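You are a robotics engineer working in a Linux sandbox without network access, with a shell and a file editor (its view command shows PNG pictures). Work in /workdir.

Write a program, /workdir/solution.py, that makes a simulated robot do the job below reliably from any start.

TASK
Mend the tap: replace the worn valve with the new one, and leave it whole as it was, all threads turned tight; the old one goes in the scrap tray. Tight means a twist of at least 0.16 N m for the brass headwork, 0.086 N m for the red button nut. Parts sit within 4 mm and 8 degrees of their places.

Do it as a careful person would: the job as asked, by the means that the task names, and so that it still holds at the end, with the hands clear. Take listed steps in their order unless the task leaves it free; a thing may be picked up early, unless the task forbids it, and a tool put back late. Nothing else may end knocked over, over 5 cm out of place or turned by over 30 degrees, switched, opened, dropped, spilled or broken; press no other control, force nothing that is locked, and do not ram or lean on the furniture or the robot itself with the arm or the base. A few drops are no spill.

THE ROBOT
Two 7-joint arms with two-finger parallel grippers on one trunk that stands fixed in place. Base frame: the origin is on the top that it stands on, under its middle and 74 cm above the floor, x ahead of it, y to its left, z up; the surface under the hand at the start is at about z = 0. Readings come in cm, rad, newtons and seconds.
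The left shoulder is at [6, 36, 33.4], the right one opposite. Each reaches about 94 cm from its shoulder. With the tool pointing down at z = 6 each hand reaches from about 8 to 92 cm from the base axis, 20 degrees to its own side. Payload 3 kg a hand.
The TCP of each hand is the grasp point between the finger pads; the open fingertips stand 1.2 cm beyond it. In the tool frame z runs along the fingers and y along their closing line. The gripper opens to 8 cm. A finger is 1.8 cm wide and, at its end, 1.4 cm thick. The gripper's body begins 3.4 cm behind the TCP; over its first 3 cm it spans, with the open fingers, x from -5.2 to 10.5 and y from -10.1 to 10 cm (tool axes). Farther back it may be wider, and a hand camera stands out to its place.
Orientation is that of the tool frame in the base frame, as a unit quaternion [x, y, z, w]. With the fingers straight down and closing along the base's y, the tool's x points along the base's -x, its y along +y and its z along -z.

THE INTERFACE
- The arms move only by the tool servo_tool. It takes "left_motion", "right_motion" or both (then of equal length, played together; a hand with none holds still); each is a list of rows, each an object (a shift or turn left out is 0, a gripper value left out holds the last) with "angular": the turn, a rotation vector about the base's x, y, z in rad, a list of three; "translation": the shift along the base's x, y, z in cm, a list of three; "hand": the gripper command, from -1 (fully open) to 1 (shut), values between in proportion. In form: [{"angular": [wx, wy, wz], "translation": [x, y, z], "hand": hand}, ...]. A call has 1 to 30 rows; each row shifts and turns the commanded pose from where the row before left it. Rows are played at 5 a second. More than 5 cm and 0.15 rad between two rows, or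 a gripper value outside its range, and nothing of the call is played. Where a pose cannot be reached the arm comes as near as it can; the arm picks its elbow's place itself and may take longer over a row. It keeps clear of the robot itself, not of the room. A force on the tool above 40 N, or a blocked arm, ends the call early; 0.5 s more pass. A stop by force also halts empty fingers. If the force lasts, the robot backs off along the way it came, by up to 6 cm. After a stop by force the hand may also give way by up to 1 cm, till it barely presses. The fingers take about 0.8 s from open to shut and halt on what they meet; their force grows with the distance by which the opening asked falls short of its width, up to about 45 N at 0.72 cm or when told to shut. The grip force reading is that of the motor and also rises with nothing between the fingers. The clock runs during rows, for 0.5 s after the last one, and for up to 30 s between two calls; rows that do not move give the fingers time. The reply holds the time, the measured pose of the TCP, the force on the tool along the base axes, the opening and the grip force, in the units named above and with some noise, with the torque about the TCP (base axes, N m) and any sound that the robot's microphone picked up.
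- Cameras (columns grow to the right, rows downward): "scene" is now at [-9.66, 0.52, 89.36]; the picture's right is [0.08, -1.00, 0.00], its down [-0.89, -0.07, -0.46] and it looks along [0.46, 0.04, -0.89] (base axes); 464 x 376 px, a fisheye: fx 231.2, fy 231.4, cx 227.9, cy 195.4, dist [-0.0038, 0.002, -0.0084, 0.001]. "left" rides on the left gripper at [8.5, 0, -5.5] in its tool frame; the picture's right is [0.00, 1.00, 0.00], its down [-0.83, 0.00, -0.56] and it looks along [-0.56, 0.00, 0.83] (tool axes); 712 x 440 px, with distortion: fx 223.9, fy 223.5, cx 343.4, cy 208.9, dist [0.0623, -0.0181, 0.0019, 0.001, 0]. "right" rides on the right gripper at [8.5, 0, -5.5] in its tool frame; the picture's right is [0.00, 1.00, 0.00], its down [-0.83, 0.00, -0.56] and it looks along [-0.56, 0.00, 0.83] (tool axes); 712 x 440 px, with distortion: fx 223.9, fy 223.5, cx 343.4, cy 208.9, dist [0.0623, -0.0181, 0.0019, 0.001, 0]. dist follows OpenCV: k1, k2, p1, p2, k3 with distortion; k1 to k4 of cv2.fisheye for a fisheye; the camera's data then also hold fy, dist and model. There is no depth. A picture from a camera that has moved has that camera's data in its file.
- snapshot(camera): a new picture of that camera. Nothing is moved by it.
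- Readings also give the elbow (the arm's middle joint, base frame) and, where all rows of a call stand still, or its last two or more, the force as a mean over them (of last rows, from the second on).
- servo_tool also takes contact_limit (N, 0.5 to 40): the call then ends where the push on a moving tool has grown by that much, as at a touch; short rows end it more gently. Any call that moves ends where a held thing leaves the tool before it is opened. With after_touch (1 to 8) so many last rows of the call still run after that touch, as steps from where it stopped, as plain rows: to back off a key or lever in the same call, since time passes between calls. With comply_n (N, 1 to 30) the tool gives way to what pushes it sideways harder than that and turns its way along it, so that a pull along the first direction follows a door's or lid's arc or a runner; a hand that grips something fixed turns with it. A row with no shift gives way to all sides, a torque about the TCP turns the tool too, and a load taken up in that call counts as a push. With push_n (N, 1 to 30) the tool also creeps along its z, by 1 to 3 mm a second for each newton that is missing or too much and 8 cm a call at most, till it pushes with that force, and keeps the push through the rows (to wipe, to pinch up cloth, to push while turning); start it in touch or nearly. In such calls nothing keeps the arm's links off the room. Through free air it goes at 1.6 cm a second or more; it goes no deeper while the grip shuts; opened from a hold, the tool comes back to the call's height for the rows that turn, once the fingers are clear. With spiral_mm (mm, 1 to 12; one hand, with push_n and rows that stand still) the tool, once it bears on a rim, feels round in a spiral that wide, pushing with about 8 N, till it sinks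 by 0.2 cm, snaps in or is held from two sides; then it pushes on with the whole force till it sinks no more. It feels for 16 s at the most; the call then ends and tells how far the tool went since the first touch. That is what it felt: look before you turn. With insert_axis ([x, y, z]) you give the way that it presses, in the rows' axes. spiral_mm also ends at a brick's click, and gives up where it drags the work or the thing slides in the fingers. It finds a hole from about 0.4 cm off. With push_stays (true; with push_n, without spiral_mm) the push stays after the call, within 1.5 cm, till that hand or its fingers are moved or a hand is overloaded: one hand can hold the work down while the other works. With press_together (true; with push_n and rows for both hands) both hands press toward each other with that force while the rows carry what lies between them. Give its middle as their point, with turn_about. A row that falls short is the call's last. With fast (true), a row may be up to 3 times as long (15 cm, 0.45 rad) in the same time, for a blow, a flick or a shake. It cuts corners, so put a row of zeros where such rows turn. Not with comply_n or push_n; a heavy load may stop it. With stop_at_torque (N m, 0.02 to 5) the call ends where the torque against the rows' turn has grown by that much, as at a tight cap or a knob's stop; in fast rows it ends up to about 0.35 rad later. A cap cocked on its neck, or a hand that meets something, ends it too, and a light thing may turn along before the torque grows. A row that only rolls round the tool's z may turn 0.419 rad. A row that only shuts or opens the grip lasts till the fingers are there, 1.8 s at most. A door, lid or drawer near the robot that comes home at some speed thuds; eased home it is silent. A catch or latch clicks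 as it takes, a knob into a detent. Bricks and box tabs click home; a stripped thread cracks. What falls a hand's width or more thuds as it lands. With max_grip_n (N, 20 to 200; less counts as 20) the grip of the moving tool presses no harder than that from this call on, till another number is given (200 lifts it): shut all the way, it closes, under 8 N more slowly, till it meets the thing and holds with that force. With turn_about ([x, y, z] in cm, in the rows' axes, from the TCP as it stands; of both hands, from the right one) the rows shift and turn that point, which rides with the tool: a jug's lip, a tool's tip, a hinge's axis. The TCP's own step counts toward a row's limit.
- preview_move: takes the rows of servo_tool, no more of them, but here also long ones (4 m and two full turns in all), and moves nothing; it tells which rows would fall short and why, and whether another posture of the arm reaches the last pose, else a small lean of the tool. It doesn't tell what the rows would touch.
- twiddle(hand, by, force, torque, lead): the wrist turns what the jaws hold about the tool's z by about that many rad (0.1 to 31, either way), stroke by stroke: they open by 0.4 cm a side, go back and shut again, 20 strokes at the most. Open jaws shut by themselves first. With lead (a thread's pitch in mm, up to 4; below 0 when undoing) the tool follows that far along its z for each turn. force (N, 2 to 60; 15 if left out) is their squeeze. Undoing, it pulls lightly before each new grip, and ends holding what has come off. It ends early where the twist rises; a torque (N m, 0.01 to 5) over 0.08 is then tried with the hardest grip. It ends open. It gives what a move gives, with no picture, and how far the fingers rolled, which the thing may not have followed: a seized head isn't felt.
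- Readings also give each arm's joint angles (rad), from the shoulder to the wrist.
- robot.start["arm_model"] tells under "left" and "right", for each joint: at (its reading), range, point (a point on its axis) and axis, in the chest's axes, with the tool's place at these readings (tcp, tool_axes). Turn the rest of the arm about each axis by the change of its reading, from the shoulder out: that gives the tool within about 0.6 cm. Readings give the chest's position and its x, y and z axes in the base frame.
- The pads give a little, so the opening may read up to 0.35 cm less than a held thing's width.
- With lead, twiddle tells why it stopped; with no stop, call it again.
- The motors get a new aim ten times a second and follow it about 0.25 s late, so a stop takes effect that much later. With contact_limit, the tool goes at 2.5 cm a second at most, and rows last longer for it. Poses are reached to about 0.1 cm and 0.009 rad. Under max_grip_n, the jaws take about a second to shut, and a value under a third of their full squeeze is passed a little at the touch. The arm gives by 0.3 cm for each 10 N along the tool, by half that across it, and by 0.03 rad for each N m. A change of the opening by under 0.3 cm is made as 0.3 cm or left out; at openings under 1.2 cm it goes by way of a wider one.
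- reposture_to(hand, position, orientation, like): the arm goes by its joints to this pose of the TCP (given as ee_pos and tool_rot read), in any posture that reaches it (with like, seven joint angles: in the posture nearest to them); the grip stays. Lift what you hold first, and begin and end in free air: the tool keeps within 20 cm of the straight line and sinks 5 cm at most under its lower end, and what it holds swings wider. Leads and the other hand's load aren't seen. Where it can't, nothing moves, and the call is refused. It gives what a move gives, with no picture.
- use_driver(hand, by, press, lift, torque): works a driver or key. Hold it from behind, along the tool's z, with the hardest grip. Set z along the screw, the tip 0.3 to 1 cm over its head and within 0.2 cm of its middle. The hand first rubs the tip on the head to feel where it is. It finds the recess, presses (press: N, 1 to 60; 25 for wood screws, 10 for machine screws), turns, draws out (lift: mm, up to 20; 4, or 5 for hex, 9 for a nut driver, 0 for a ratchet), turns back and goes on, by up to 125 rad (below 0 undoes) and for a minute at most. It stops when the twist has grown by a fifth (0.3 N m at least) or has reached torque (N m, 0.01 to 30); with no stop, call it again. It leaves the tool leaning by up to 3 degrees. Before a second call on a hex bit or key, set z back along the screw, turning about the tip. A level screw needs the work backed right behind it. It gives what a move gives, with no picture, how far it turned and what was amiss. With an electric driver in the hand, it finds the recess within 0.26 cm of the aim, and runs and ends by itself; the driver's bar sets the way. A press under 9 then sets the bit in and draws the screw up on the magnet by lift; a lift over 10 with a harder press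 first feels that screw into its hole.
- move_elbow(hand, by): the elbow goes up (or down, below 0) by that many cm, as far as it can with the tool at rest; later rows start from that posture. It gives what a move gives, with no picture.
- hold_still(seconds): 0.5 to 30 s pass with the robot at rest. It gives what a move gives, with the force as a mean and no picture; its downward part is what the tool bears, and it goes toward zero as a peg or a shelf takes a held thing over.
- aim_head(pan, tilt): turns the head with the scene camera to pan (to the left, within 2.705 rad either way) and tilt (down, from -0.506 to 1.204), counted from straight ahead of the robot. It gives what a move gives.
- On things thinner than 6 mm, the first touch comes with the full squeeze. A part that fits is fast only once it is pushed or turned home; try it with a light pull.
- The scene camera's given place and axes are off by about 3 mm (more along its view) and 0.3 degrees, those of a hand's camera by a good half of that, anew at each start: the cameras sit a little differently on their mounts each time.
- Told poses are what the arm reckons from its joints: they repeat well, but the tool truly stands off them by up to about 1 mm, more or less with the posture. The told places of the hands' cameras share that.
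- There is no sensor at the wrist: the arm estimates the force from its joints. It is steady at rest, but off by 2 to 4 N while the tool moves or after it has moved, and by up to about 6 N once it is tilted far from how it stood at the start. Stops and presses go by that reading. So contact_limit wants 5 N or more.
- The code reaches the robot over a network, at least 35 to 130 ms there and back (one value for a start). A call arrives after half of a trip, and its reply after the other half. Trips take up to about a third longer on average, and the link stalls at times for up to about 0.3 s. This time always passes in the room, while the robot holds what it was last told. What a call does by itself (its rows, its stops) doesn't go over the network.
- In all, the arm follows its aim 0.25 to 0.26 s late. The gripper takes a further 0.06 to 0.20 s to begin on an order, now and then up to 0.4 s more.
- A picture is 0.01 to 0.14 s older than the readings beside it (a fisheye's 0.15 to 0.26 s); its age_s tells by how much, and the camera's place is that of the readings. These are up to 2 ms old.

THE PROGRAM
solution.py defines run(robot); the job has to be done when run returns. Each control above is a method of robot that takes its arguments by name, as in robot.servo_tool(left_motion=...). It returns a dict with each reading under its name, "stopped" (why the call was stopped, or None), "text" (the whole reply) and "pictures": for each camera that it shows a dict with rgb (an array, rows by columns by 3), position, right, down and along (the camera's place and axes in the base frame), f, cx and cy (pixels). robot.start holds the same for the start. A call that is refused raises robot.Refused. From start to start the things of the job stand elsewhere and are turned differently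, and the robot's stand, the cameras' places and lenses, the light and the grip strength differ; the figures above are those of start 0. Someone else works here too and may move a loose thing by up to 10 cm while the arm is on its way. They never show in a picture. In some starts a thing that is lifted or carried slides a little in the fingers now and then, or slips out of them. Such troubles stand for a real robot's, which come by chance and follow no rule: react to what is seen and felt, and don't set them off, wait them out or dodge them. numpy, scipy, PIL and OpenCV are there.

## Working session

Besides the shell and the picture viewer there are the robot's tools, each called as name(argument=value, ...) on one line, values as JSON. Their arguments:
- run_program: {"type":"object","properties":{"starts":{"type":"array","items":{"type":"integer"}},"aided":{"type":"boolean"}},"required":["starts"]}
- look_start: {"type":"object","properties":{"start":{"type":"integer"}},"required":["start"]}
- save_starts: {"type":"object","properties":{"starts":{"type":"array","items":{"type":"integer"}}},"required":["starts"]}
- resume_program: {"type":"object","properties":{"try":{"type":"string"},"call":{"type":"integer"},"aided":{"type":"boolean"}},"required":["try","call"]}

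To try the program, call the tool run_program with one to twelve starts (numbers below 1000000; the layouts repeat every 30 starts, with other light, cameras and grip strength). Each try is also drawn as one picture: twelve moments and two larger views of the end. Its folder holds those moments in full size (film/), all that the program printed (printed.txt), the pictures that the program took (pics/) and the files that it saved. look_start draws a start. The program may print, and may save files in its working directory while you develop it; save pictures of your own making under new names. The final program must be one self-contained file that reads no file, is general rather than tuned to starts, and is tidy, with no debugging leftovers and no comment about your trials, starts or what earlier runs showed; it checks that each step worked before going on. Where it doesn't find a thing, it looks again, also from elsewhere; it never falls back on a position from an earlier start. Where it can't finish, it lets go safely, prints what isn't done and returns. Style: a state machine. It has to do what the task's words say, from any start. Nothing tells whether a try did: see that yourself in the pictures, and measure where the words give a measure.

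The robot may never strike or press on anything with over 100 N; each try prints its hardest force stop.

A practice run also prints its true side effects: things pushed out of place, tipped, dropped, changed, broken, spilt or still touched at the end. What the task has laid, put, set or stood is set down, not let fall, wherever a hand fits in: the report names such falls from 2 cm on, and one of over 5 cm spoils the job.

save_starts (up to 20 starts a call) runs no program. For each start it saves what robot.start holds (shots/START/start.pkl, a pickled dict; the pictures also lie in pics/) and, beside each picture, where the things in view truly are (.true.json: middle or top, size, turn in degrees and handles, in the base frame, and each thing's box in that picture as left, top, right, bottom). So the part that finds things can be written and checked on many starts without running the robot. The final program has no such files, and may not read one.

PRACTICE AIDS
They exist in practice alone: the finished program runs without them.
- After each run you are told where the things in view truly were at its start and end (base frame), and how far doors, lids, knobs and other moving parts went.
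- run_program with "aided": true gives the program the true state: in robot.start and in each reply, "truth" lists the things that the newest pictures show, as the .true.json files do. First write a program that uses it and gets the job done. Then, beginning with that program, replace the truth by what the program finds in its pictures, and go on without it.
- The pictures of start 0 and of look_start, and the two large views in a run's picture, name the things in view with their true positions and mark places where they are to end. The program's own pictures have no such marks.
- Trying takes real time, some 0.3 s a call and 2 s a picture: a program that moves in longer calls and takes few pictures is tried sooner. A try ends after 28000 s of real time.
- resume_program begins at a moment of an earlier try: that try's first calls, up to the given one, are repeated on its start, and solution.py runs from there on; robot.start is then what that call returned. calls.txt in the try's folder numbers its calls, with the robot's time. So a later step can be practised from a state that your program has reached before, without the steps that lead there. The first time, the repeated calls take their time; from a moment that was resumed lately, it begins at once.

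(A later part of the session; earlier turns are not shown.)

```bash
cd /workdir; cat dev/s/c_things.py; cat dev/s/d_room.py
```

```text
# --------------------------------------------------------------------------------------------------
# The things of the job
# --------------------------------------------------------------------------------------------------

def strokes(lines, spacing):
    """Lines through points, cut into short strokes: an array by stroke, end and axis."""
    pieces = []
    for line in map(np.array, lines):
        for start, end in zip(line, line[1:]):
            points = np.linspace(start, end, int(np.linalg.norm(end - start) / spacing) + 2)
            pieces.append(np.stack([points[:-1], points[1:]], 1))
    return np.concatenate(pieces)


def ring(z, radius, sides=24):
    """A closed line round the upright axis; the radius is that of the circle inside it."""
    angles = (2 * np.arange(sides + 1) + 1) * math.pi / sides
    radius /= math.cos(math.pi / sides)
    return np.stack([radius * np.cos(angles), radius * np.sin(angles), np.full(sides + 1, z)], 1)


def rectangle(length, width):
    return ring(0, 0.5, 4) * [length, width, 1]


class Drawing:
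    """A thing that is known by a few lines."""

    def __init__(self, *lines, spacing=0.4):
        self.lines = strokes(lines, spacing)
        self.span = 1 + np.linalg.norm(self.lines[..., :2], axis=-1).max() + 2 * self.lines[..., 2].max()

    def outline(self, place, eye):
        return place.put(self.lines)


class Solid:
    """A turned part: its rims from the foot up, as (height, radius) or (height, radius, sides), further
    lines on it, the tilts at which it can rest, the turn after which it looks the same again, and the
    turns after which it nearly does."""

    def __init__(self, rims, marks=(), tilts=(0.0,), symmetry=0.0, twins=()):
        self.heights, self.radii = np.array([rim[:2] for rim in rims]).T
        self.height, self.tilts, self.symmetry, self.twins = self.heights[-1], tilts, symmetry, twins
        self.lines = strokes([*(ring(*rim) for rim in rims), *marks], 0.15)
        self.radius = np.linalg.norm(self.lines[..., :2], axis=-1).max()
        self.span = 1 + self.radius + self.height / 2
        self.half = np.array([0, 0, self.height / 2])

    def rest(self, tilt):
        """How high its middle lies over what it rests on."""
        return float(np.max((self.lines[:, 0] - self.half) @ [math.sin(tilt), 0, -math.cos(tilt)]))

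    def outline(self, place, eye):
        """The rims, marks and flanks that can be seen from the eye."""
        eye = place.rot.inv().apply(eye - place.middle) + self.half
        lines = [self.lines]
        for h0, r0, h1, r1 in zip(self.heights, self.radii, self.heights[1:], self.radii[1:]):
            graze = (r0 + (r1 - r0) / max(h1 - h0, 1e-3) * (eye[2] - h0)) / max(math.hypot(*eye[:2]), 1e-3)
            if h1 - h0 > 0.1 and abs(graze) < 1:
                sides = math.atan2(eye[1], eye[0]) + np.array([-1, 1]) * math.acos(graze)
                lines.append(strokes([[point(r0 * heading(side), h0), point(r1 * heading(side), h1)] for side in sides], 0.15))
        lines = np.concatenate(lines)
        rays = eye - lines.mean(1)
        probes = lines.mean(1) + np.geomspace(0.08, 6, 24)[:, None, None] * rays / np.linalg.norm(rays, axis=1)[:, None]
        inside = np.hypot(probes[..., 0], probes[..., 1]) < np.interp(probes[..., 2], self.heights, self.radii, 0, 0) - 0.02
        return place.put(lines[~inside.any(0)] - self.half)

    def evidence(self, plans, place):
        """What speaks for or against a place, besides the outline."""
        return 0.0


class Nut(Solid):
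    """The nut tells which way up it is by its red button."""

    def evidence(self, plans, place):
        button, axis = place.put(ring(0, 0.4) + self.half), place.rot.apply([0, 0, 1])
        reds = [np.mean(plan.sample(plan.tint(RED), button) > 0.25) for plan in plans
                if axis @ (plan.view.origin - place.middle) > 0.25 * np.linalg.norm(plan.view.origin - place.middle)]
        return 0.5 * (np.mean(reds) - 0.5) if reds else 0.0


class Handle(Solid):
    """The handle tells which way up it is by the seams in the underside of its hub."""
    SEAMS = strokes([[[0.45 * x, y, -0.65], [0.9 * x, y, -0.65]] for x in (-1, 1) for y in (-0.54, -0.34, 0.34, 0.54)], 0.1)

    def evidence(self, plans, place):
        if place.tilt == 0:
            return 0.0
        return max(np.mean([plan.score(replace(place, yaw=place.yaw + turn).put(self.SEAMS)) for plan in plans])
                   for turn in (0, QUARTER)) - 0.15


@dataclass(eq=False)
class Part:
    """A part of the tap. Its heights count from its foot."""
    name: str
    shape: Solid
    seat: float             # the level of its foot on the tap
    entry: float            # the level of its foot where it may first meet the tap
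    grip: float             # the TCP's height on it when it is held upright
    width: float            # the opening then
    opening: float          # the opening that passes over it
    side_grip: tuple        # the height at which it is held when it has fallen over, and the opening then
    shoulder: tuple         # the height of a face that the fingertips can feel on the tap, and the opening for that
    turns: int = 0          # of its thread
    pitch: float = 0.0
    squeeze: float = 0.0    # the grip to screw it in with, in N: the fingers slip well above the twist called for

    @property
    def mouth(self):
        """The level of its foot when it stands loose on the tap."""
        return self.seat + self.turns * self.pitch


SPOKE = np.array([[0.97, 0.45, 0.65], [1.6, 0.45, 0.65], [2.3, 0.65, 0.65], [2.72, 0.55, 0.65], [2.9, 0.25, 0.65]])
SPOKES = [Place(np.zeros(3), k * QUARTER).put(np.vstack([SPOKE, SPOKE[::-1] * [1, -1, 1]])) for k in range(4)]

NUT = Part('red button nut',
           Nut([(0, 0.68), (0.22, 0.9), (1.1, 0.9), (1.2, 0.73)], [ring(0, 0.3)], (0, QUARTER, math.pi)),
           seat=15.0, entry=15.6, grip=1.42, width=1.8, opening=2.9, side_grip=(0.6, 1.8), shoulder=(1.2, 0.0),
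           turns=6, pitch=0.095, squeeze=32)
HANDLE = Part('cross handle',
              Handle([(0, 0.96, 4), (1.3, 0.96, 4)], [*SPOKES, ring(0, 0.37, 4), ring(1.3, 0.37, 4)], (0, math.pi), QUARTER),
              seat=13.7, entry=15.6, grip=1.38, width=2.9, opening=6.0, side_grip=(0.65, 5.7), shoulder=(1.3, 1.3))
COLLAR = Part('spindle collar',
              Solid([(0, 1.02), (1.2, 1.02)], [ring(0, 0.62), ring(1.2, 0.62)], (0, QUARTER)),
              seat=12.5, entry=15.6, grip=1.4, width=2.0, opening=3.2, side_grip=(0.6, 2.0), shoulder=(1.2, 1.4))
COVER = Part('bell cover',
             Solid([(0, 2.05), (1.75, 2.05), (2.5, 1.7), (3.0, 0.62)], [ring(0, 1.7)], (0, QUARTER, 2.02, math.pi)),
             seat=9.5, entry=13.4, grip=2.8, width=4.0, opening=5.4, side_grip=(1.1, 4.0), shoulder=(2.95, 1.6))
HEADWORK = Part('brass headwork',
                Solid([(0, 1.1), (0.6, 1.1), (0.6, 1.3, 6), (2.2, 1.3, 6), (2.2, 0.87), (2.8, 0.87), (2.8, 0.52), (4.8, 0.52),
                       (4.8, 0.32, 4), (6.05, 0.32, 4), (6.05, 0.22), (6.7, 0.22)], (), (0, QUARTER, 1.8), math.pi, (TURN / 6, TURN / 3)),
                seat=8.9, entry=11.4, grip=3.6, width=1.75, opening=3.5, side_grip=(4.45, 1.0), shoulder=(2.2, 2.2),
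                turns=3, pitch=0.2, squeeze=200)
NEW_VALVE = Part('new valve',
                 Solid([(0, 1.05), (0.6, 1.05), (0.6, 0.3), (3.3, 0.3)], (), (0, 1.87)),
                 seat=8.1, entry=9.5, grip=2.9, width=0.55, opening=2.4, side_grip=(2.4, 0.55), shoulder=(3.3, 0.0))
WORN_VALVE = replace(NEW_VALVE, name='worn valve')
MENDED = [NEW_VALVE, HEADWORK, COVER, COLLAR, HANDLE, NUT]

BUTTON = Drawing(ring(0, 0.73), spacing=0.1)
PLATE = Drawing(rectangle(16, 14) + [1.5, 0, 0])
TRAY = Drawing(rectangle(12, 13))
BOARD = Drawing(rectangle(10, 10))
TUB = Drawing(rectangle(24, 31), rectangle(22.2, 29.2))
LEAFLET = Drawing([[8, -21, 15], [0, -21, 0], [0, 21, 0], [8, 21, 15]])
BUTTON_TOP, BODY_TOP, PLATE_TOP, TRAY_RIM, TRAY_FLOOR, BOARD_TOP, TUB_RIM = 16.2, 9.5, 2.3, 2.5, 0.4, 0.9, 9.0


def find_button(views, near, reach):
    """The red button on the whole tap, or None."""
    middle, redness = patch(views, RED, point(near, BUTTON_TOP), reach, 1.3)
    return locate(views, BUTTON, Place(middle), 0.4, cell=0.05) if redness > 0.3 else None


def fit_camera(sightings):
    """The tap's axis and the camera's error that best explain the button's places in uncorrected views."""
    def misses(unknowns):
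        button, error = point(unknowns, BUTTON_TOP), np.append(unknowns[2:], [0, 0])
        pixels = [np.subtract(View(view.picture, error).pixels(button)[:2], view.pixels(place.middle)[:2])
                  for view, place in sightings]
        return np.append(np.ravel(pixels) / 0.6, unknowns[2:] / np.repeat([0.17, 0.003], 3))

    unknowns = least_squares(misses, np.append(sightings[-1][1].xy, np.zeros(6)), loss='soft_l1', f_scale=2.0).x
    return unknowns[:2], np.append(unknowns[2:], [0, 0])


def find_part(views, shape, xy, floors, reach, cell=0.05, tilts=None):
    """The likeliest place and posture of a part that rests near xy on one of these levels."""
    found = []
    for floor, tilt in product(floors, tilts or shape.tilts):
        guess = Place(point(xy, floor + shape.rest(tilt)), 0.0, tilt)
        plans = [Plan(view, guess.middle, reach + shape.span, cell) for view in views]
        if 0 < tilt < math.pi:
            places = [match(plans, shape, guess, reach, yaws) for yaws in np.arange(0, TURN, TURN / 48).reshape(2, -1)]
        else:
            place = match(plans, shape, guess, reach, np.arange(0, shape.symmetry + 0.01, 0.1))
            places = [place, *(match(plans, shape, place, cell, [place.yaw + turn]) for turn in shape.twins)]
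        found += [replace(place, score=place.score + shape.evidence(plans, place)) for place in places]
    return max(found, key=lambda place: place.score)


# --------------------------------------------------------------------------------------------------
# The room: what stands where, and how low the hand may go
# --------------------------------------------------------------------------------------------------

def lattice(*spans, spacing=1.7):
    """Points that fill a box, given by its spans along x, y and z."""
    steps = [np.linspace(low, high, math.ceil(abs(high - low) / spacing) + 1) for low, high in spans]
    return np.stack(np.meshgrid(*steps), -1).reshape(-1, 3)


HAND = np.vstack([lattice((-2, 2), (-10.2, 10.2), (-3.4, -11.5)), lattice((-5.3, -3), (-1.8, 1.8), (-4.6, -8.1)),
                  lattice((7.6, 10.1), (-1.8, 1.8), (-4.9, -6)), lattice((3, 11.2), (-1.8, 1.8), (-6.7, -9.5)),
                  lattice((-4, 4), (-4, 4), (-10, -34), spacing=2.7)])
FINGER = np.vstack([lattice((-0.9, 0.9), (0, 1.4), (TIP, -1.5), spacing=0.5), lattice((-1, 1), (1, 2.6), (-1.6, -3.4), spacing=0.8)])
WRIST = lattice((-5, 5), (-5, 5), (-5, 5), spacing=2.5)
LOOSE_TOP = 7.0
TUB_TOP = 11.5


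def finger_depth(lean):
    """How far the TCP has to stay over a level for the fingertips to be just clear of it."""
    return 0.12 + TIP * math.cos(lean) + 0.9 * abs(math.sin(lean))


def hand_body(pose):
    """Points of the gripper's body and of the wrist, counted from the TCP."""
    inward = (SHOULDER['right'] - pose.pos[:2]) / distance(pose.pos, SHOULDER['right'])
    leaning = pose.rot * orientation(pose.yaw).inv()
    return np.vstack([pose.rot.apply(HAND), leaning.apply(point(8.8 * inward, 21)) + WRIST])


@dataclass
class Block:
    """An upright box on the table. With a slope, its top rises from its near side; a part can lie under its overhang."""
    xy: np.ndarray
    yaw: float
    length: float
    width: float
    top: float
    slope: float = 1e4
    overhang: float = 0.0

    def local(self, points):
        return (points[..., :2] - self.xy) @ np.stack([heading(self.yaw), heading(self.yaw + QUARTER)], 1)

    def gap(self, points):
        """How far outside it the points are, seen from above; below 0 inside."""
        beyond = np.abs(self.local(points)) - [self.length / 2, self.width / 2]
        return np.linalg.norm(np.maximum(beyond, 0), axis=-1) + np.minimum(beyond.max(-1), 0)

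    def height(self, points, margin):
        ramp = self.slope * (self.local(points)[..., 0] + self.length / 2 + margin)
        return np.where(self.gap(points) < margin, np.minimum(self.top, ramp), 0.0)


@dataclass
class Hold:
    """How a part sits in the hand: its middle and axis in the tool frame, and its yaw less the hand's."""
    part: Part
    middle: np.ndarray
    axis: np.ndarray
    spin: float
    width: float
    doubt: float    # how much lower than this it may hang, if it was gripped anyhow

    @classmethod
    def of(cls, part, place, pose, width, doubt=0.0):
        middle, axis = pose.rot.inv().apply([place.middle - pose.pos, place.rot.apply([0, 0, 1])])
        return cls(part, middle, axis, place.yaw - pose.yaw, width, doubt)

    def place(self, pose):
        axis = pose.rot.apply(self.axis)
        tilt = math.acos(np.clip(axis[2], -1, 1))
        yaw = math.atan2(axis[1], axis[0]) if math.sin(tilt) > 0.1 else pose.yaw + self.spin
        return Place(pose.pos + pose.rot.apply(self.middle), yaw, tilt)

    def pose(self, xy, floor, yaw, lean):
        """The pose of the hand at which the part rests on a level at xy."""
        place = self.place(Pose(np.zeros(3), yaw, lean))
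        return Pose(point(xy, floor + self.part.shape.rest(place.tilt)) - place.middle, yaw, lean)


class Room:
    """What is known of the things on the table."""

    def __init__(self):
        self.tap = self.tray = self.board = self.tub = self.leaflet = None
        self.stack = [WORN_VALVE, *MENDED[1:]]
        self.loose = {}
        self.failed = []    # where grips have been tried since the last one that worked
        self.bare = np.zeros((0, 2))
        self.far_edge, self.right_edge = math.inf, -math.inf

    def see_tray(self, views, near, reach):
        """Find the scrap tray by its colour and its rim. Tells whether it showed."""
        away_from_tub = (lambda xy: self.tub_block().gap(xy) > 6) if self.tub else (lambda xy: True)
        middle, _ = patch(views, ORANGE, point(near, TRAY_RIM), reach, 9.0, away_from_tub)
        tray = locate(views, TRAY, Place(middle), 4.0, np.arange(0, math.pi, 0.06), cell=0.15)
        if tray.score > 0.25:
            self.tray = tray
        return tray.score > 0.25

    def see_rest(self, views):
        """Find the spares board, the things that stand in the way, and the bare table."""
        def find(shape, middle, reach, yaws):
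            place = locate(views, shape, Place(np.array(middle, float)), reach, yaws)
            place = locate(views, shape, place, 4.0, place.yaw + np.linspace(-0.06, 0.06, 7))
            return place if place.score > 0.25 else None

        self.board = find(BOARD, [35, 5, BOARD_TOP], 45, np.arange(0, QUARTER, 0.06))
        self.tub = find(TUB, [50, 0, TUB_RIM], 35, np.arange(0, math.pi, 0.03))
        self.leaflet = find(LEAFLET, [45, 40, 0], 25, np.arange(-0.6, 0.6, 0.02))
        plans = [Plan(view, point(self.tap.xy, 0), 55, 0.5) for view in views]
        near = np.linalg.norm(plans[0].xy - self.tap.xy, axis=-1) < 25
        table = np.zeros(near.shape, bool)
        for plan in plans:
            smooth = cv2.erode(np.uint8((plan.steepness < 0.02) & plan.seen), np.ones((2, 2)))
            labels = cv2.connectedComponents(smooth, connectivity=4)[1]
            table |= labels == np.bincount(labels[near & (smooth > 0)], minlength=2)[1:].argmax() + 1
        table = cv2.morphologyEx(np.uint8(table), cv2.MORPH_CLOSE, np.ones((3, 3)))
        self.bare = plans[0].xy[::2, ::2][cv2.distanceTransform(table, cv2.DIST_L2, 3)[::2, ::2] > 8]
        self.far_edge = max(self.bare[:, 0].max() + 4, self.tub.xy[0] + 11.5 if self.tub else 0)
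        self.right_edge = self.bare[:, 1].min() - 4

    def tub_block(self):
        return Block(self.tub.xy, self.tub.yaw, 24, 31, TUB_RIM, overhang=1.7)

    def tray_block(self):
        return Block(self.tray.xy, self.tray.yaw, 12, 13, TRAY_FLOOR)

    def loose_block(self, part):
        place, shape = self.loose[part], part.shape
        length = 2 * shape.rest(abs(QUARTER - place.tilt))
        return Block(place.xy, place.yaw, length, 2 * shape.radius, place.middle[2] + shape.rest(place.tilt))

    def floors(self):
        """The blocks that a part can rest on."""
        floors = [Block(self.tap.xy + 1.5 * heading(self.tap.yaw), self.tap.yaw, 16, 14, PLATE_TOP)]
        if self.tray:
            floors.append(self.tray_block())
        if self.board:
            floors.append(Block(self.board.xy, self.board.yaw, 10, 10, BOARD_TOP))
        return floors

    def levels(self, xy):
        """The levels that a part at xy may rest on; near an edge there are two."""
        return sorted({max(float(floor.height(xy, margin)) for floor in self.floors()) for margin in (-0.8, 0.8)})

    def blocks(self, without=None):
        tap, top = self.tap, max([BODY_TOP] + [part.seat + part.shape.height for part in self.stack])
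        across = 6.0 if HANDLE in self.stack else 4.4
        blocks = [*self.floors(), Block(tap.xy, tap.yaw, across, across, top),
                  Block(tap.xy + 4 * heading(tap.yaw), tap.yaw, 8, 2.6, BODY_TOP)]
        if self.tray:
            for yaw, (out, width) in zip(self.tray.yaw + QUARTER * np.arange(4), [(5.85, 13), (6.35, 12)] * 2):
                blocks.append(Block(self.tray.xy + out * heading(yaw), yaw, 0.7, width, TRAY_RIM))
        if self.tub:
            blocks += [self.tub_block(), Block(self.tub.xy, self.tub.yaw, 17, 24, TUB_TOP)]
        if self.leaflet:
            blocks.append(Block(self.leaflet.xy + 9.7 * heading(self.leaflet.yaw), self.leaflet.yaw, 19.4, 43, 27, 1.9))
        return blocks + [self.loose_block(part) for part in self.loose if part is not without]

    def lowest(self, pose, opening, floor=0.0, margin=0.3, without=None, hold=None):
        """The lowest level of the TCP at which the hand is clear of the blocks and of a level floor."""
        finger = FINGER + [0, opening / 2, 0]
        fingers = pose.rot.apply(np.vstack([finger, finger * [1, -1, 1]]))
        groups = [(hand_body(pose), margin + 0.7, 0.3), (fingers, margin, 0.08)]
        if hold:
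            shape = hold.part.shape
            groups.append((hold.place(pose).put(shape.lines[::3, 0] - shape.half) - pose.pos, margin + 0.7, 0.3))
        blocks = [block for block in self.blocks(without) if block.gap(pose.pos) < 20 + 25 * abs(pose.lean)]
        return max(np.max(np.max([block.height(points + pose.pos, around) for block in blocks], 0, initial=floor) + over - points[:, 2])
                   for points, around, over in groups)

    def clear_of_wall(self, start, end):
        """Whether the hand keeps off the wall behind the table's far edge on its way between two poses."""
        return all(pose.pos[0] + hand_body(pose)[:, 0].max() < self.far_edge + 2.5 for pose in start.way_to(end, 10))

    def free_spots(self, part):
        """Places on the bare table for a part. The best are near the tap, leave room for the hand, are easy to
        reach, and have no way over the tub between them and the tap."""
        spots = self.bare
        to_tap, to_right, to_left, to_trunk = (np.linalg.norm(spots - xy, axis=1)
                                               for xy in (self.tap.xy, SHOULDER['right'], SHOULDER['left'], 0))
        crowding = [(13.5 if block.top > 4.2 else 6.2 + part.shape.radius) - block.gap(spots) for block in self.blocks(without=part)]
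        faults = [*crowding, 36 - to_right, to_right - 63, 28 - to_left, 28 - to_trunk,
                  spots[:, 0] + 13 - self.far_edge, self.right_edge + 10 - spots[:, 1]]
        if self.tub:
            faults.append(4 - self.tub_block().gap(np.linspace(self.tap.xy, spots, 20)).min(0))
        order = np.argsort(to_tap + 2 * np.sum(np.maximum(faults, 0) ** 2, 0))
        return spots[order][np.max(crowding, 0)[order] < 4.5]

    def tap_points(self):
        """Points round the whole tap."""
        return np.vstack([ring(PLATE_TOP, 2.3), ring(BUTTON_TOP, 3.3)]) + point(self.tap.xy, 0)

    def neighbours(self, xy, reach, without=None):
        """The loose parts of the tap within reach of xy, the nearest first."""
        parts = [part for part in MENDED if part in self.loose and part is not without and distance(self.loose[part].xy, xy) < reach]
        return sorted(parts, key=lambda part: distance(self.loose[part].xy, xy))

    def failures(self, xy):
        return sum(distance(xy, other) < 1.5 for other in self.failed)

    def in_tray(self, part):
        return part in self.loose and self.tray_block().gap(self.loose[part].xy) < -0.8

    def parts_at(self, xy, without):
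        """The parts that were last recognised or laid at xy."""
        blocks = {part: self.loose_block(part) for part, place in self.loose.items() if place.score and part is not without}
        return [part for part, block in blocks.items() if distance(xy, block.xy) < max(block.length, block.width) / 2 + 0.3]

    def could_lie_at(self, xy, part, views):
        """Whether something that shows at xy could be this part: it is on the table, is not the robot, the tray's
        rim or a part as large, has not been gripped at in vain, and is not hidden behind a block in all the views."""
        if xy[0] > self.far_edge or xy[1] < self.right_edge or min(distance(xy, foot) for foot in [(0, 0), *SHOULDER.values()]) < 14:
            return False
        if -0.9 < self.tray_block().gap(xy) < 0.5 or self.failures(xy) > 3:
            return False
        if any(other.shape.span >= part.shape.span for other in self.parts_at(xy, part)):
            return False
        return any(self.in_sight(xy, view.origin, part) for view in views)

    def in_sight(self, xy, eye, part):
        """Whether no block hides the part at xy from the eye."""
        ray = np.linspace(point(xy, PLATE_TOP + 0.5), eye, 40)
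        return all(np.all(block.height(ray, 0.3 - block.overhang * (ray[:, 2] < 5)) < ray[:, 2]) for block in self.blocks(without=part))
```

```bash
cd /workdir; sed -n 1,380p dev/s/e_job.py
```

```text
# --------------------------------------------------------------------------------------------------
# The job: a state machine. Each state is a method that returns the next state, or raises Trouble.
# --------------------------------------------------------------------------------------------------

STATIONS = [Pose(np.array([24.0, 0, 38]), 0.0), Pose(np.array([40.0, -20, 36]), 0.0), Pose(np.array([32.0, 20, 36]), 0.6)]
SPARE_STATIONS = [Pose(np.array([46.0, 0, 34]), 0.0), Pose(np.array([42.0, -8, 34]), 2.6), Pose(np.array([38.0, 16, 34]), 3.2)]
REST = np.array([36.0, -10, 28])
OVER_TAP = 18.5
LIGHT, FULL = 22, 200
NUT_TWIST = 0.086
PATIENCE = 30


class Job:
    def __init__(self, robot):
        self.robot, self.arm, self.room = robot, Arm(robot, 'right'), Room()
        self.error = np.zeros(8)        # of the hand camera's told place
        self.surveyed = []              # the pictures from the stations, to compare later ones with
        self.part = NUT                 # the part that is being worked on
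        self.hold = None                # how it sits in the hand, while it is carried
        self.grips = []                 # the measured poses in which the hand has held a part that is fast on the tap
        self.sound = 0                  # how many parts on the tap are known to sit as they should in the end
        self.unseen = []                # loose parts that have to be looked for
        self.in_the_way = None          # a loose part that has to be moved before its neighbour can be gripped
        self.worn_fell = False          # whether the worn valve has fallen and not been laid down since
        self.handle_yaw = None          # of the handle as it was found, from the spout
        self.square_yaw = None          # of the spindle's square once the headwork is tight, from the spout
        self.tries = Counter()          # how often each part has been looked for or has given trouble

    def run(self):
        state = self.survey
        while state not in (self.finish, self.give_up):
            try:
                state = state()
            except (Trouble, self.robot.Refused) as trouble:
                print(f'{self.part.name}: {trouble}')
                self.tries[self.part] += PATIENCE // 4 * ('passed its limit' in str(trouble))
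                state = self.recover if self.room.tray else self.give_up
            self.tries[self.part] += state in (self.find, self.recover)
            if self.tries[self.part] > PATIENCE:
                state = self.give_up
        with suppress(Trouble, self.robot.Refused):
            state()
        self.report()

    def report(self):
        undone = [f'the {part.name} is not fitted' for part in MENDED[self.sound:]]
        if not self.room.in_tray(WORN_VALVE):
            undone.insert(0, 'the worn valve is not in the scrap tray')
        print('Not done: ' + ', '.join(undone) if undone else 'The tap is mended and the worn valve is in the scrap tray.')

    def due(self):
        """The part that has to be handled next, or None."""
        if self.in_the_way:
            return self.in_the_way
        if len(self.room.stack) > self.sound:
            return self.room.stack[-1]
        if not self.room.in_tray(WORN_VALVE) or self.worn_fell and self.tries[WORN_VALVE] < PATIENCE / 3:
            return WORN_VALVE
        return MENDED[self.sound] if self.sound < len(MENDED) else None

    # ---- States ----------------------------------------------------------------------------------

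    def survey(self):
        """Put the left hand aside and find the tap from above."""
        left = Arm(self.robot, 'left')
        left.move(left.pose.at(46))
        left.move(Pose(np.array([38.0, 50, 46]), 0.0))
        self.go(self.arm.pose.at(max(self.arm.pose.pos[2], 38)), width=8.0)
        for stations in (STATIONS, SPARE_STATIONS):
            for station in stations:
                self.go(station)
                self.surveyed.append(self.look().picture)
            views = self.survey_views()[-3:]
            button = find_button(views, [35, 5], 35)
            tap = button and locate(views, PLATE, Place(point(button.xy, PLATE_TOP)), 0.8, np.arange(0, TURN, 0.04))
            if tap and tap.score > 0.2:
                self.room.tap = replace(tap, middle=point(button.xy, PLATE_TOP))
                self.room.see_rest(views)
                return self.aim
        raise Trouble('the tap is not to be seen')

    def aim(self):
        """Look at the red button from all round, for the tap's axis and the camera's error; then find the rest."""
        room = self.room
        sightings = [(view, find_button([view], room.tap.xy, 2.5)) for view in self.survey_views()]
        for yaw, ahead, z in ((0.0, 5, 21), (1.6, 0, 19.5), (3.15, 5, 21), (3.15, 0, 19.5)):
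            with suppress(OutOfReach):
                self.fly(Pose(point(room.tap.xy + ahead * heading(yaw), z), yaw))
            view = self.look()
            sightings.append((view, find_button([view], room.tap.xy, 2.5)))
        if sum(button is not None for _, button in sightings[-4:]) < 3:
            raise Trouble('its red top does not show from near by')
        room.tap.middle[:2], self.error = fit_camera([(view, button) for view, button in sightings if button])
        views = self.survey_views()
        room.see_rest(views)
        if not (room.see_tray(views, [35, 0], 45) or room.see_tray(self.tour(SPARE_STATIONS), [35, 0], 45)):
            raise Trouble('the scrap tray is not to be seen')
        near = (room.board or room.tap).xy
        middle, _ = patch(views, BRASS, point(near, 1.2), 10 if room.board else 30, 1.8)
        room.loose[NEW_VALVE] = Place(point(middle, 2.5), score=1.0)
        return self.choose

    def choose(self):
        """Decide which part is next. Large parts are looked for first, as a small one can be mistaken for a piece of them."""
        self.ease(0.55)
        part = max(self.unseen, key=lambda part: part.shape.span) if self.unseen else self.due()
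        if part is None:
            return self.finish
        self.part = part
        return self.take if part in self.room.stack else self.find

    def take(self):
        """Put the fingers round the top part on the tap, and grip it unless it has to be unscrewed."""
        room, arm, part = self.room, self.arm, self.part
        yaw = self.near_yaw(arm.pose.yaw, room.tap.xy)
        if part is HANDLE:
            handle = self.see_on_tap()
            if self.handle_yaw is None:
                self.handle_yaw = handle.yaw - room.tap.yaw
            yaw = self.near_yaw(handle.yaw + QUARTER / 2, room.tap.xy, QUARTER)
        elif part.turns:
            yaw = arm.yaw_range(room.tap.xy)[0]
        foot = self.reach_round(yaw)
        if part.turns:
            return lambda: self.unscrew(foot)
        self.grip(part.width)
        self.come_off(foot)
        return self.set_down

    def unscrew(self, foot):
        """Undo the part stroke by stroke till it comes away."""
        arm, part = self.arm, self.part
        low, high = arm.yaw_range(self.room.tap.xy)
        left = TURN * part.turns * np.clip((part.mouth - foot) / (part.mouth - part.seat), 0, 1)
        for count in range(2 * math.ceil(TURN * part.turns / (high - low))):
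            self.stroke(low, high, FULL, rise=part.pitch * np.clip(left, 0, high - low) / TURN, ease=0.0 if count else 0.6)
            left -= high - low
            level = arm.measured[2]
            if left < 2.0 and self.comes_away():
                self.come_off(part.mouth + arm.measured[2] - level)
                return self.set_down
            arm.open(part.opening)
        raise Trouble('it does not come off its thread')

    def set_down(self):
        """Stand the held part, as upright as can be, on a free spot; the worn valve goes in the scrap tray."""
        room, arm, part, hold = self.room, self.arm, self.part, self.hold
        self.ease(1.5)
        if part is WORN_VALVE:
            self.hover(self.first_in_reach(self.set_down_poses()))
            if not room.see_tray([self.look()], room.tray.xy, 18):
                raise Trouble('the scrap tray does not show')
        pose = self.first_in_reach(self.set_down_poses())
        clear = room.lowest(pose, hold.width)
        self.fly(pose.at(max(pose.pos[2] + hold.doubt + 1.5, clear + 0.5)))
        if not self.touch(max(pose.pos[2] - 0.8, clear - 0.2)) and clear < pose.pos[2] - 0.5:
            raise Trouble('there is nothing to stand it on')
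        self.check_hold()
        room.loose[part] = replace(hold.place(pose), score=float(not hold.doubt))
        self.let_go(min(hold.width + 1.6, 8.0))
        self.worn_fell, self.in_the_way = self.worn_fell and part is not WORN_VALVE, None
        if part is WORN_VALVE or hold.doubt or hold.place(pose).tilt > 0.1:
            self.unseen.append(part)
        return self.choose

    def find(self):
        """See where and how the part lies: where it was last known to be, or else wherever it has got to."""
        room, part = self.room, self.part
        last = room.loose.pop(part, None)
        place = self.examine(last.xy) if last else None
        if place is None:
            print(f'{part.name}: looking for it')
            place = self.search(last.xy if last else room.tap.xy)
            self.unseen += room.neighbours(place.xy, 9) if place.score else []
        room.loose[part] = place
        self.unseen = [other for other in self.unseen if other is not part]
        if self.unseen or place.score and part is not self.due():
            return self.choose
        return self.pick if place.score and not room.failures(place.xy) else self.fetch

    def pick(self):
        """Grip the part where it lies. A round one is gripped a second time, crosswise, which centres it."""
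        room, arm, part = self.room, self.arm, self.part
        place = room.loose[part]
        room.failed.append(place.xy)
        width = part.width if place.tilt == 0 else part.side_grip[1]
        opening = part.opening if place.tilt == 0 else min(width + 1.8, 8.0)
        poses, crowd = self.pick_poses(place, opening), room.neighbours(place.xy, 8, without=part)
        if crowd and not poses and not self.in_the_way:
            self.in_the_way = crowd[0]
            return self.choose
        pose = self.first_in_reach(poses)
        self.fly(pose, opening)
        self.grip(width)
        crosswise = self.crosswise(pose, opening) if place.tilt == 0 else None
        if crosswise and arm.reaches([crosswise]):
            arm.open(opening)
            self.turn(crosswise.yaw)
            self.grip(width)
        if part is HANDLE and place.tilt == 0:
            place = replace(place, yaw=arm.pose.yaw + QUARTER / 2)
        self.hold = Hold.of(part, replace(place, middle=place.middle + point(arm.pose.pos - pose.pos, 0)), arm.pose, width)
        self.take_up()
        return self.fit if part not in (WORN_VALVE, self.in_the_way) and place.tilt == pose.lean == 0 else self.set_down

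    def fetch(self):
        """Grip the part anyhow, to bring it into the open: it lies askew, or where it cannot be taken properly."""
        room, arm, part = self.room, self.arm, self.part
        room.failed.append(room.loose[part].xy)
        opening = min(max(2 * part.shape.radius, part.shape.height) + 2.2, 8.0)
        pose = self.first_in_reach(self.fetch_poses(opening))
        self.fly(pose, opening)
        arm.move(self.round_loose(pose.yaw, pose.lean).at(pose.pos[2]), step=0.3, contact_limit=7)
        arm.adopt()
        arm.shut(LIGHT)
        self.go(pose, step=0.5)
        if arm.width < 0.3:
            raise Trouble('it is not between the fingers')
        standing = Place(pose.pos + [0, 0, part.shape.height / 2 - finger_depth(pose.lean)])
        self.hold = Hold.of(part, standing, pose, 0.55, doubt=3.0)
        self.take_up()
        self.hold.width = arm.width
        return self.set_down

    def fit(self):
        """Lower the held part onto the tap by feel."""
        room, part = self.room, self.part
        pose = self.first_in_reach(self.fit_poses())
        turns = (0.0, TURN / 12, -TURN / 12) if part is HANDLE else (0.0, 0.0)
        if not any(self.goes_home(replace(pose, yaw=pose.yaw + turn)) for turn in turns):
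            raise Trouble('it does not go home')
        if part.turns:
            return self.screw
        room.stack.append(part)
        self.let_go(part.opening)
        return self.check

    def screw(self):
        """Start the thread under a light push, and run the part down to a little short of its seat."""
        room, arm, part = self.room, self.arm, self.part
        low, high = arm.yaw_range(room.tap.xy)
        left = TURN * part.turns - (arm.pose.yaw - low) - 0.7
        self.turn(low, push_n=4)
        arm.shut(part.squeeze)
        if self.comes_away():
            raise Trouble('its thread does not take')
        room.stack.append(part)
        self.hold = None
        arm.open(part.opening)
        while left > 0.3:
            angle = min(left, high - low)
            self.stroke(high, high - angle, part.squeeze, rise=-part.pitch * angle / TURN)
            arm.open(part.opening)
            left -= angle
        return self.tighten_nut if part is NUT else self.tighten_headwork

    def tighten_headwork(self):
        """Turn the headwork with the hardest grip till pictures show that it follows no more."""
        room, part, yaws = self.room, self.part, []
        middle = float(np.mean(self.arm.yaw_range(room.tap.xy)))
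        for _ in range(3 * part.turns):
            self.reach_round(middle + 0.8)
            self.stroke(middle + 0.8, middle - 0.8, part.squeeze, ease=1.6)
            self.let_go(part.opening)
            yaws.append(self.see_on_tap().yaw)
            if len(yaws) > 1 and abs(wrap(yaws[-1] - yaws[-2], TURN / 6)) < 0.05:
                self.square_yaw = yaws[-1] - room.tap.yaw
                return self.check
        raise Trouble('it does not get tight')

    def tighten_nut(self):
        """Turn the nut till the wrist feels more than the twist called for, then firm it up."""
        arm, part = self.arm, self.part
        middle = float(np.mean(arm.yaw_range(self.room.tap.xy)))
        self.reach_round(middle)
        arm.use(self.robot.twiddle, by=2 * TURN, force=part.squeeze, torque=1.5 * NUT_TWIST)
        if 'twist' not in (arm.reading['stopped'] or ''):
            raise Trouble('it does not get tight')
        arm.open(part.opening)
        self.stroke(middle, middle - 0.8, part.squeeze, ease=0.8)
        self.let_go(part.opening)
        return self.check

    def check(self):
        """Feel whether the part sits at its height."""
        if self.feel(self.arm.pose.yaw) > self.part.seat + 0.17:
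            raise Trouble('it sits too high')
        self.sound += 1
        if self.sound == len(MENDED):
            self.unseen.append(WORN_VALVE)
        return self.choose

    def recover(self):
        """Get clear, and take stock. A part that fell over the tap counts as on it till a touch tells otherwise;
        one that fell elsewhere is looked for, and so are those that it may have hit."""
        room, arm, part = self.room, self.arm, self.part
        arm.adopt()
        if self.hold and self.still_held():
            self.rest()
            return self.set_down
        fell, where = self.hold is not None, point(arm.pose.pos, 0)
        self.hold = self.in_the_way = None
        if fell and distance(where, room.tap.xy) < 4:
            room.stack.append(part)
        elif fell:
            self.unseen += [*room.neighbours(where, 15), part]
            room.loose[part] = Place(where)
        self.worn_fell |= fell and part is WORN_VALVE
        self.let_go(max(arm.width, part.opening))
        self.rest()
        return self.choose

    def give_up(self):
        """Put down what is held, if need be right where the hand is, and get clear."""
        if not self.room.tray:
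            return
        if self.hold and self.still_held():
            try:
                self.lift()
                self.set_down()
            except Trouble:
                self.touch(TIP + 0.2)
        self.let_go(max(self.arm.width, self.part.opening))
        self.finish()

    def finish(self):
        self.fly(STATIONS[1], 8.0)

    # ---- Moving ----------------------------------------------------------------------------------

    def go(self, pose, **options):
        if not self.arm.move(pose, **options):
            raise Trouble(self.arm.reading['stopped'])

    def turn(self, yaw, **options):
        if not self.arm.roll(yaw, **options):
            raise Trouble(self.arm.reading['stopped'])

    def settle(self, pose):
        """In free air: bring the hand to the pose as it is measured, not just as it was told."""
        if distance(self.arm.measured, self.arm.pose.pos) > 0.13:
            self.arm.adopt()
        if distance(self.arm.pose.pos, pose.pos) > 0.03:
            self.go(pose)

    def near_yaw(self, yaw, xy, period=0.01):
        """The yaw in the wrist's range that is nearest to the hand's own, and the same as yaw after a period."""
        low, high = self.arm.yaw_range(xy)
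        middle = np.clip(self.arm.pose.yaw, low + 0.3 + period / 2, high - 0.3 - period / 2)
        return float(middle + wrap(yaw - middle, period))

    def yaws(self, xy, first=0.0, step=math.pi / 12):
        """The yaws in the wrist's range that are whole steps from the first, the easiest to go to first."""
        low, high = self.arm.yaw_range(xy)
        easiest = np.clip(self.arm.pose.yaw, low + 1, high - 1)
        return sorted(np.arange(low + (first - low) % step, high, step), key=lambda yaw: abs(yaw - easiest))

    def flight_level(self, pose):
        """The level at which the hand and its load can get over the pose from where they are."""
        start = self.arm.pose
        floor = TUB_TOP if distance(start.pos, pose.pos) > 10 else LOOSE_TOP
        return 0.7 + max(self.room.lowest(on_way, 8.0, floor, margin=1.2, hold=self.hold)
                         for on_way in [start, *start.way_to(pose, 14)])

    def in_reach(self, pose):
        start = self.arm.pose
        if not self.room.clear_of_wall(start, pose):
            return False
        level = max(self.flight_level(pose), pose.pos[2])
        over = start.at(max(level, start.pos[2]))
        return self.arm.reaches([over, *over.way_to(pose.at(level), 4), pose.at(pose.pos[2] - 0.3)])

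    def first_in_reach(self, poses):
        """The first of the poses that the hand can get to from where it is, or else from rest."""
        from_here, from_rest = tee(poses)
        for pose in filter(self.in_reach, from_here):
            return pose
```

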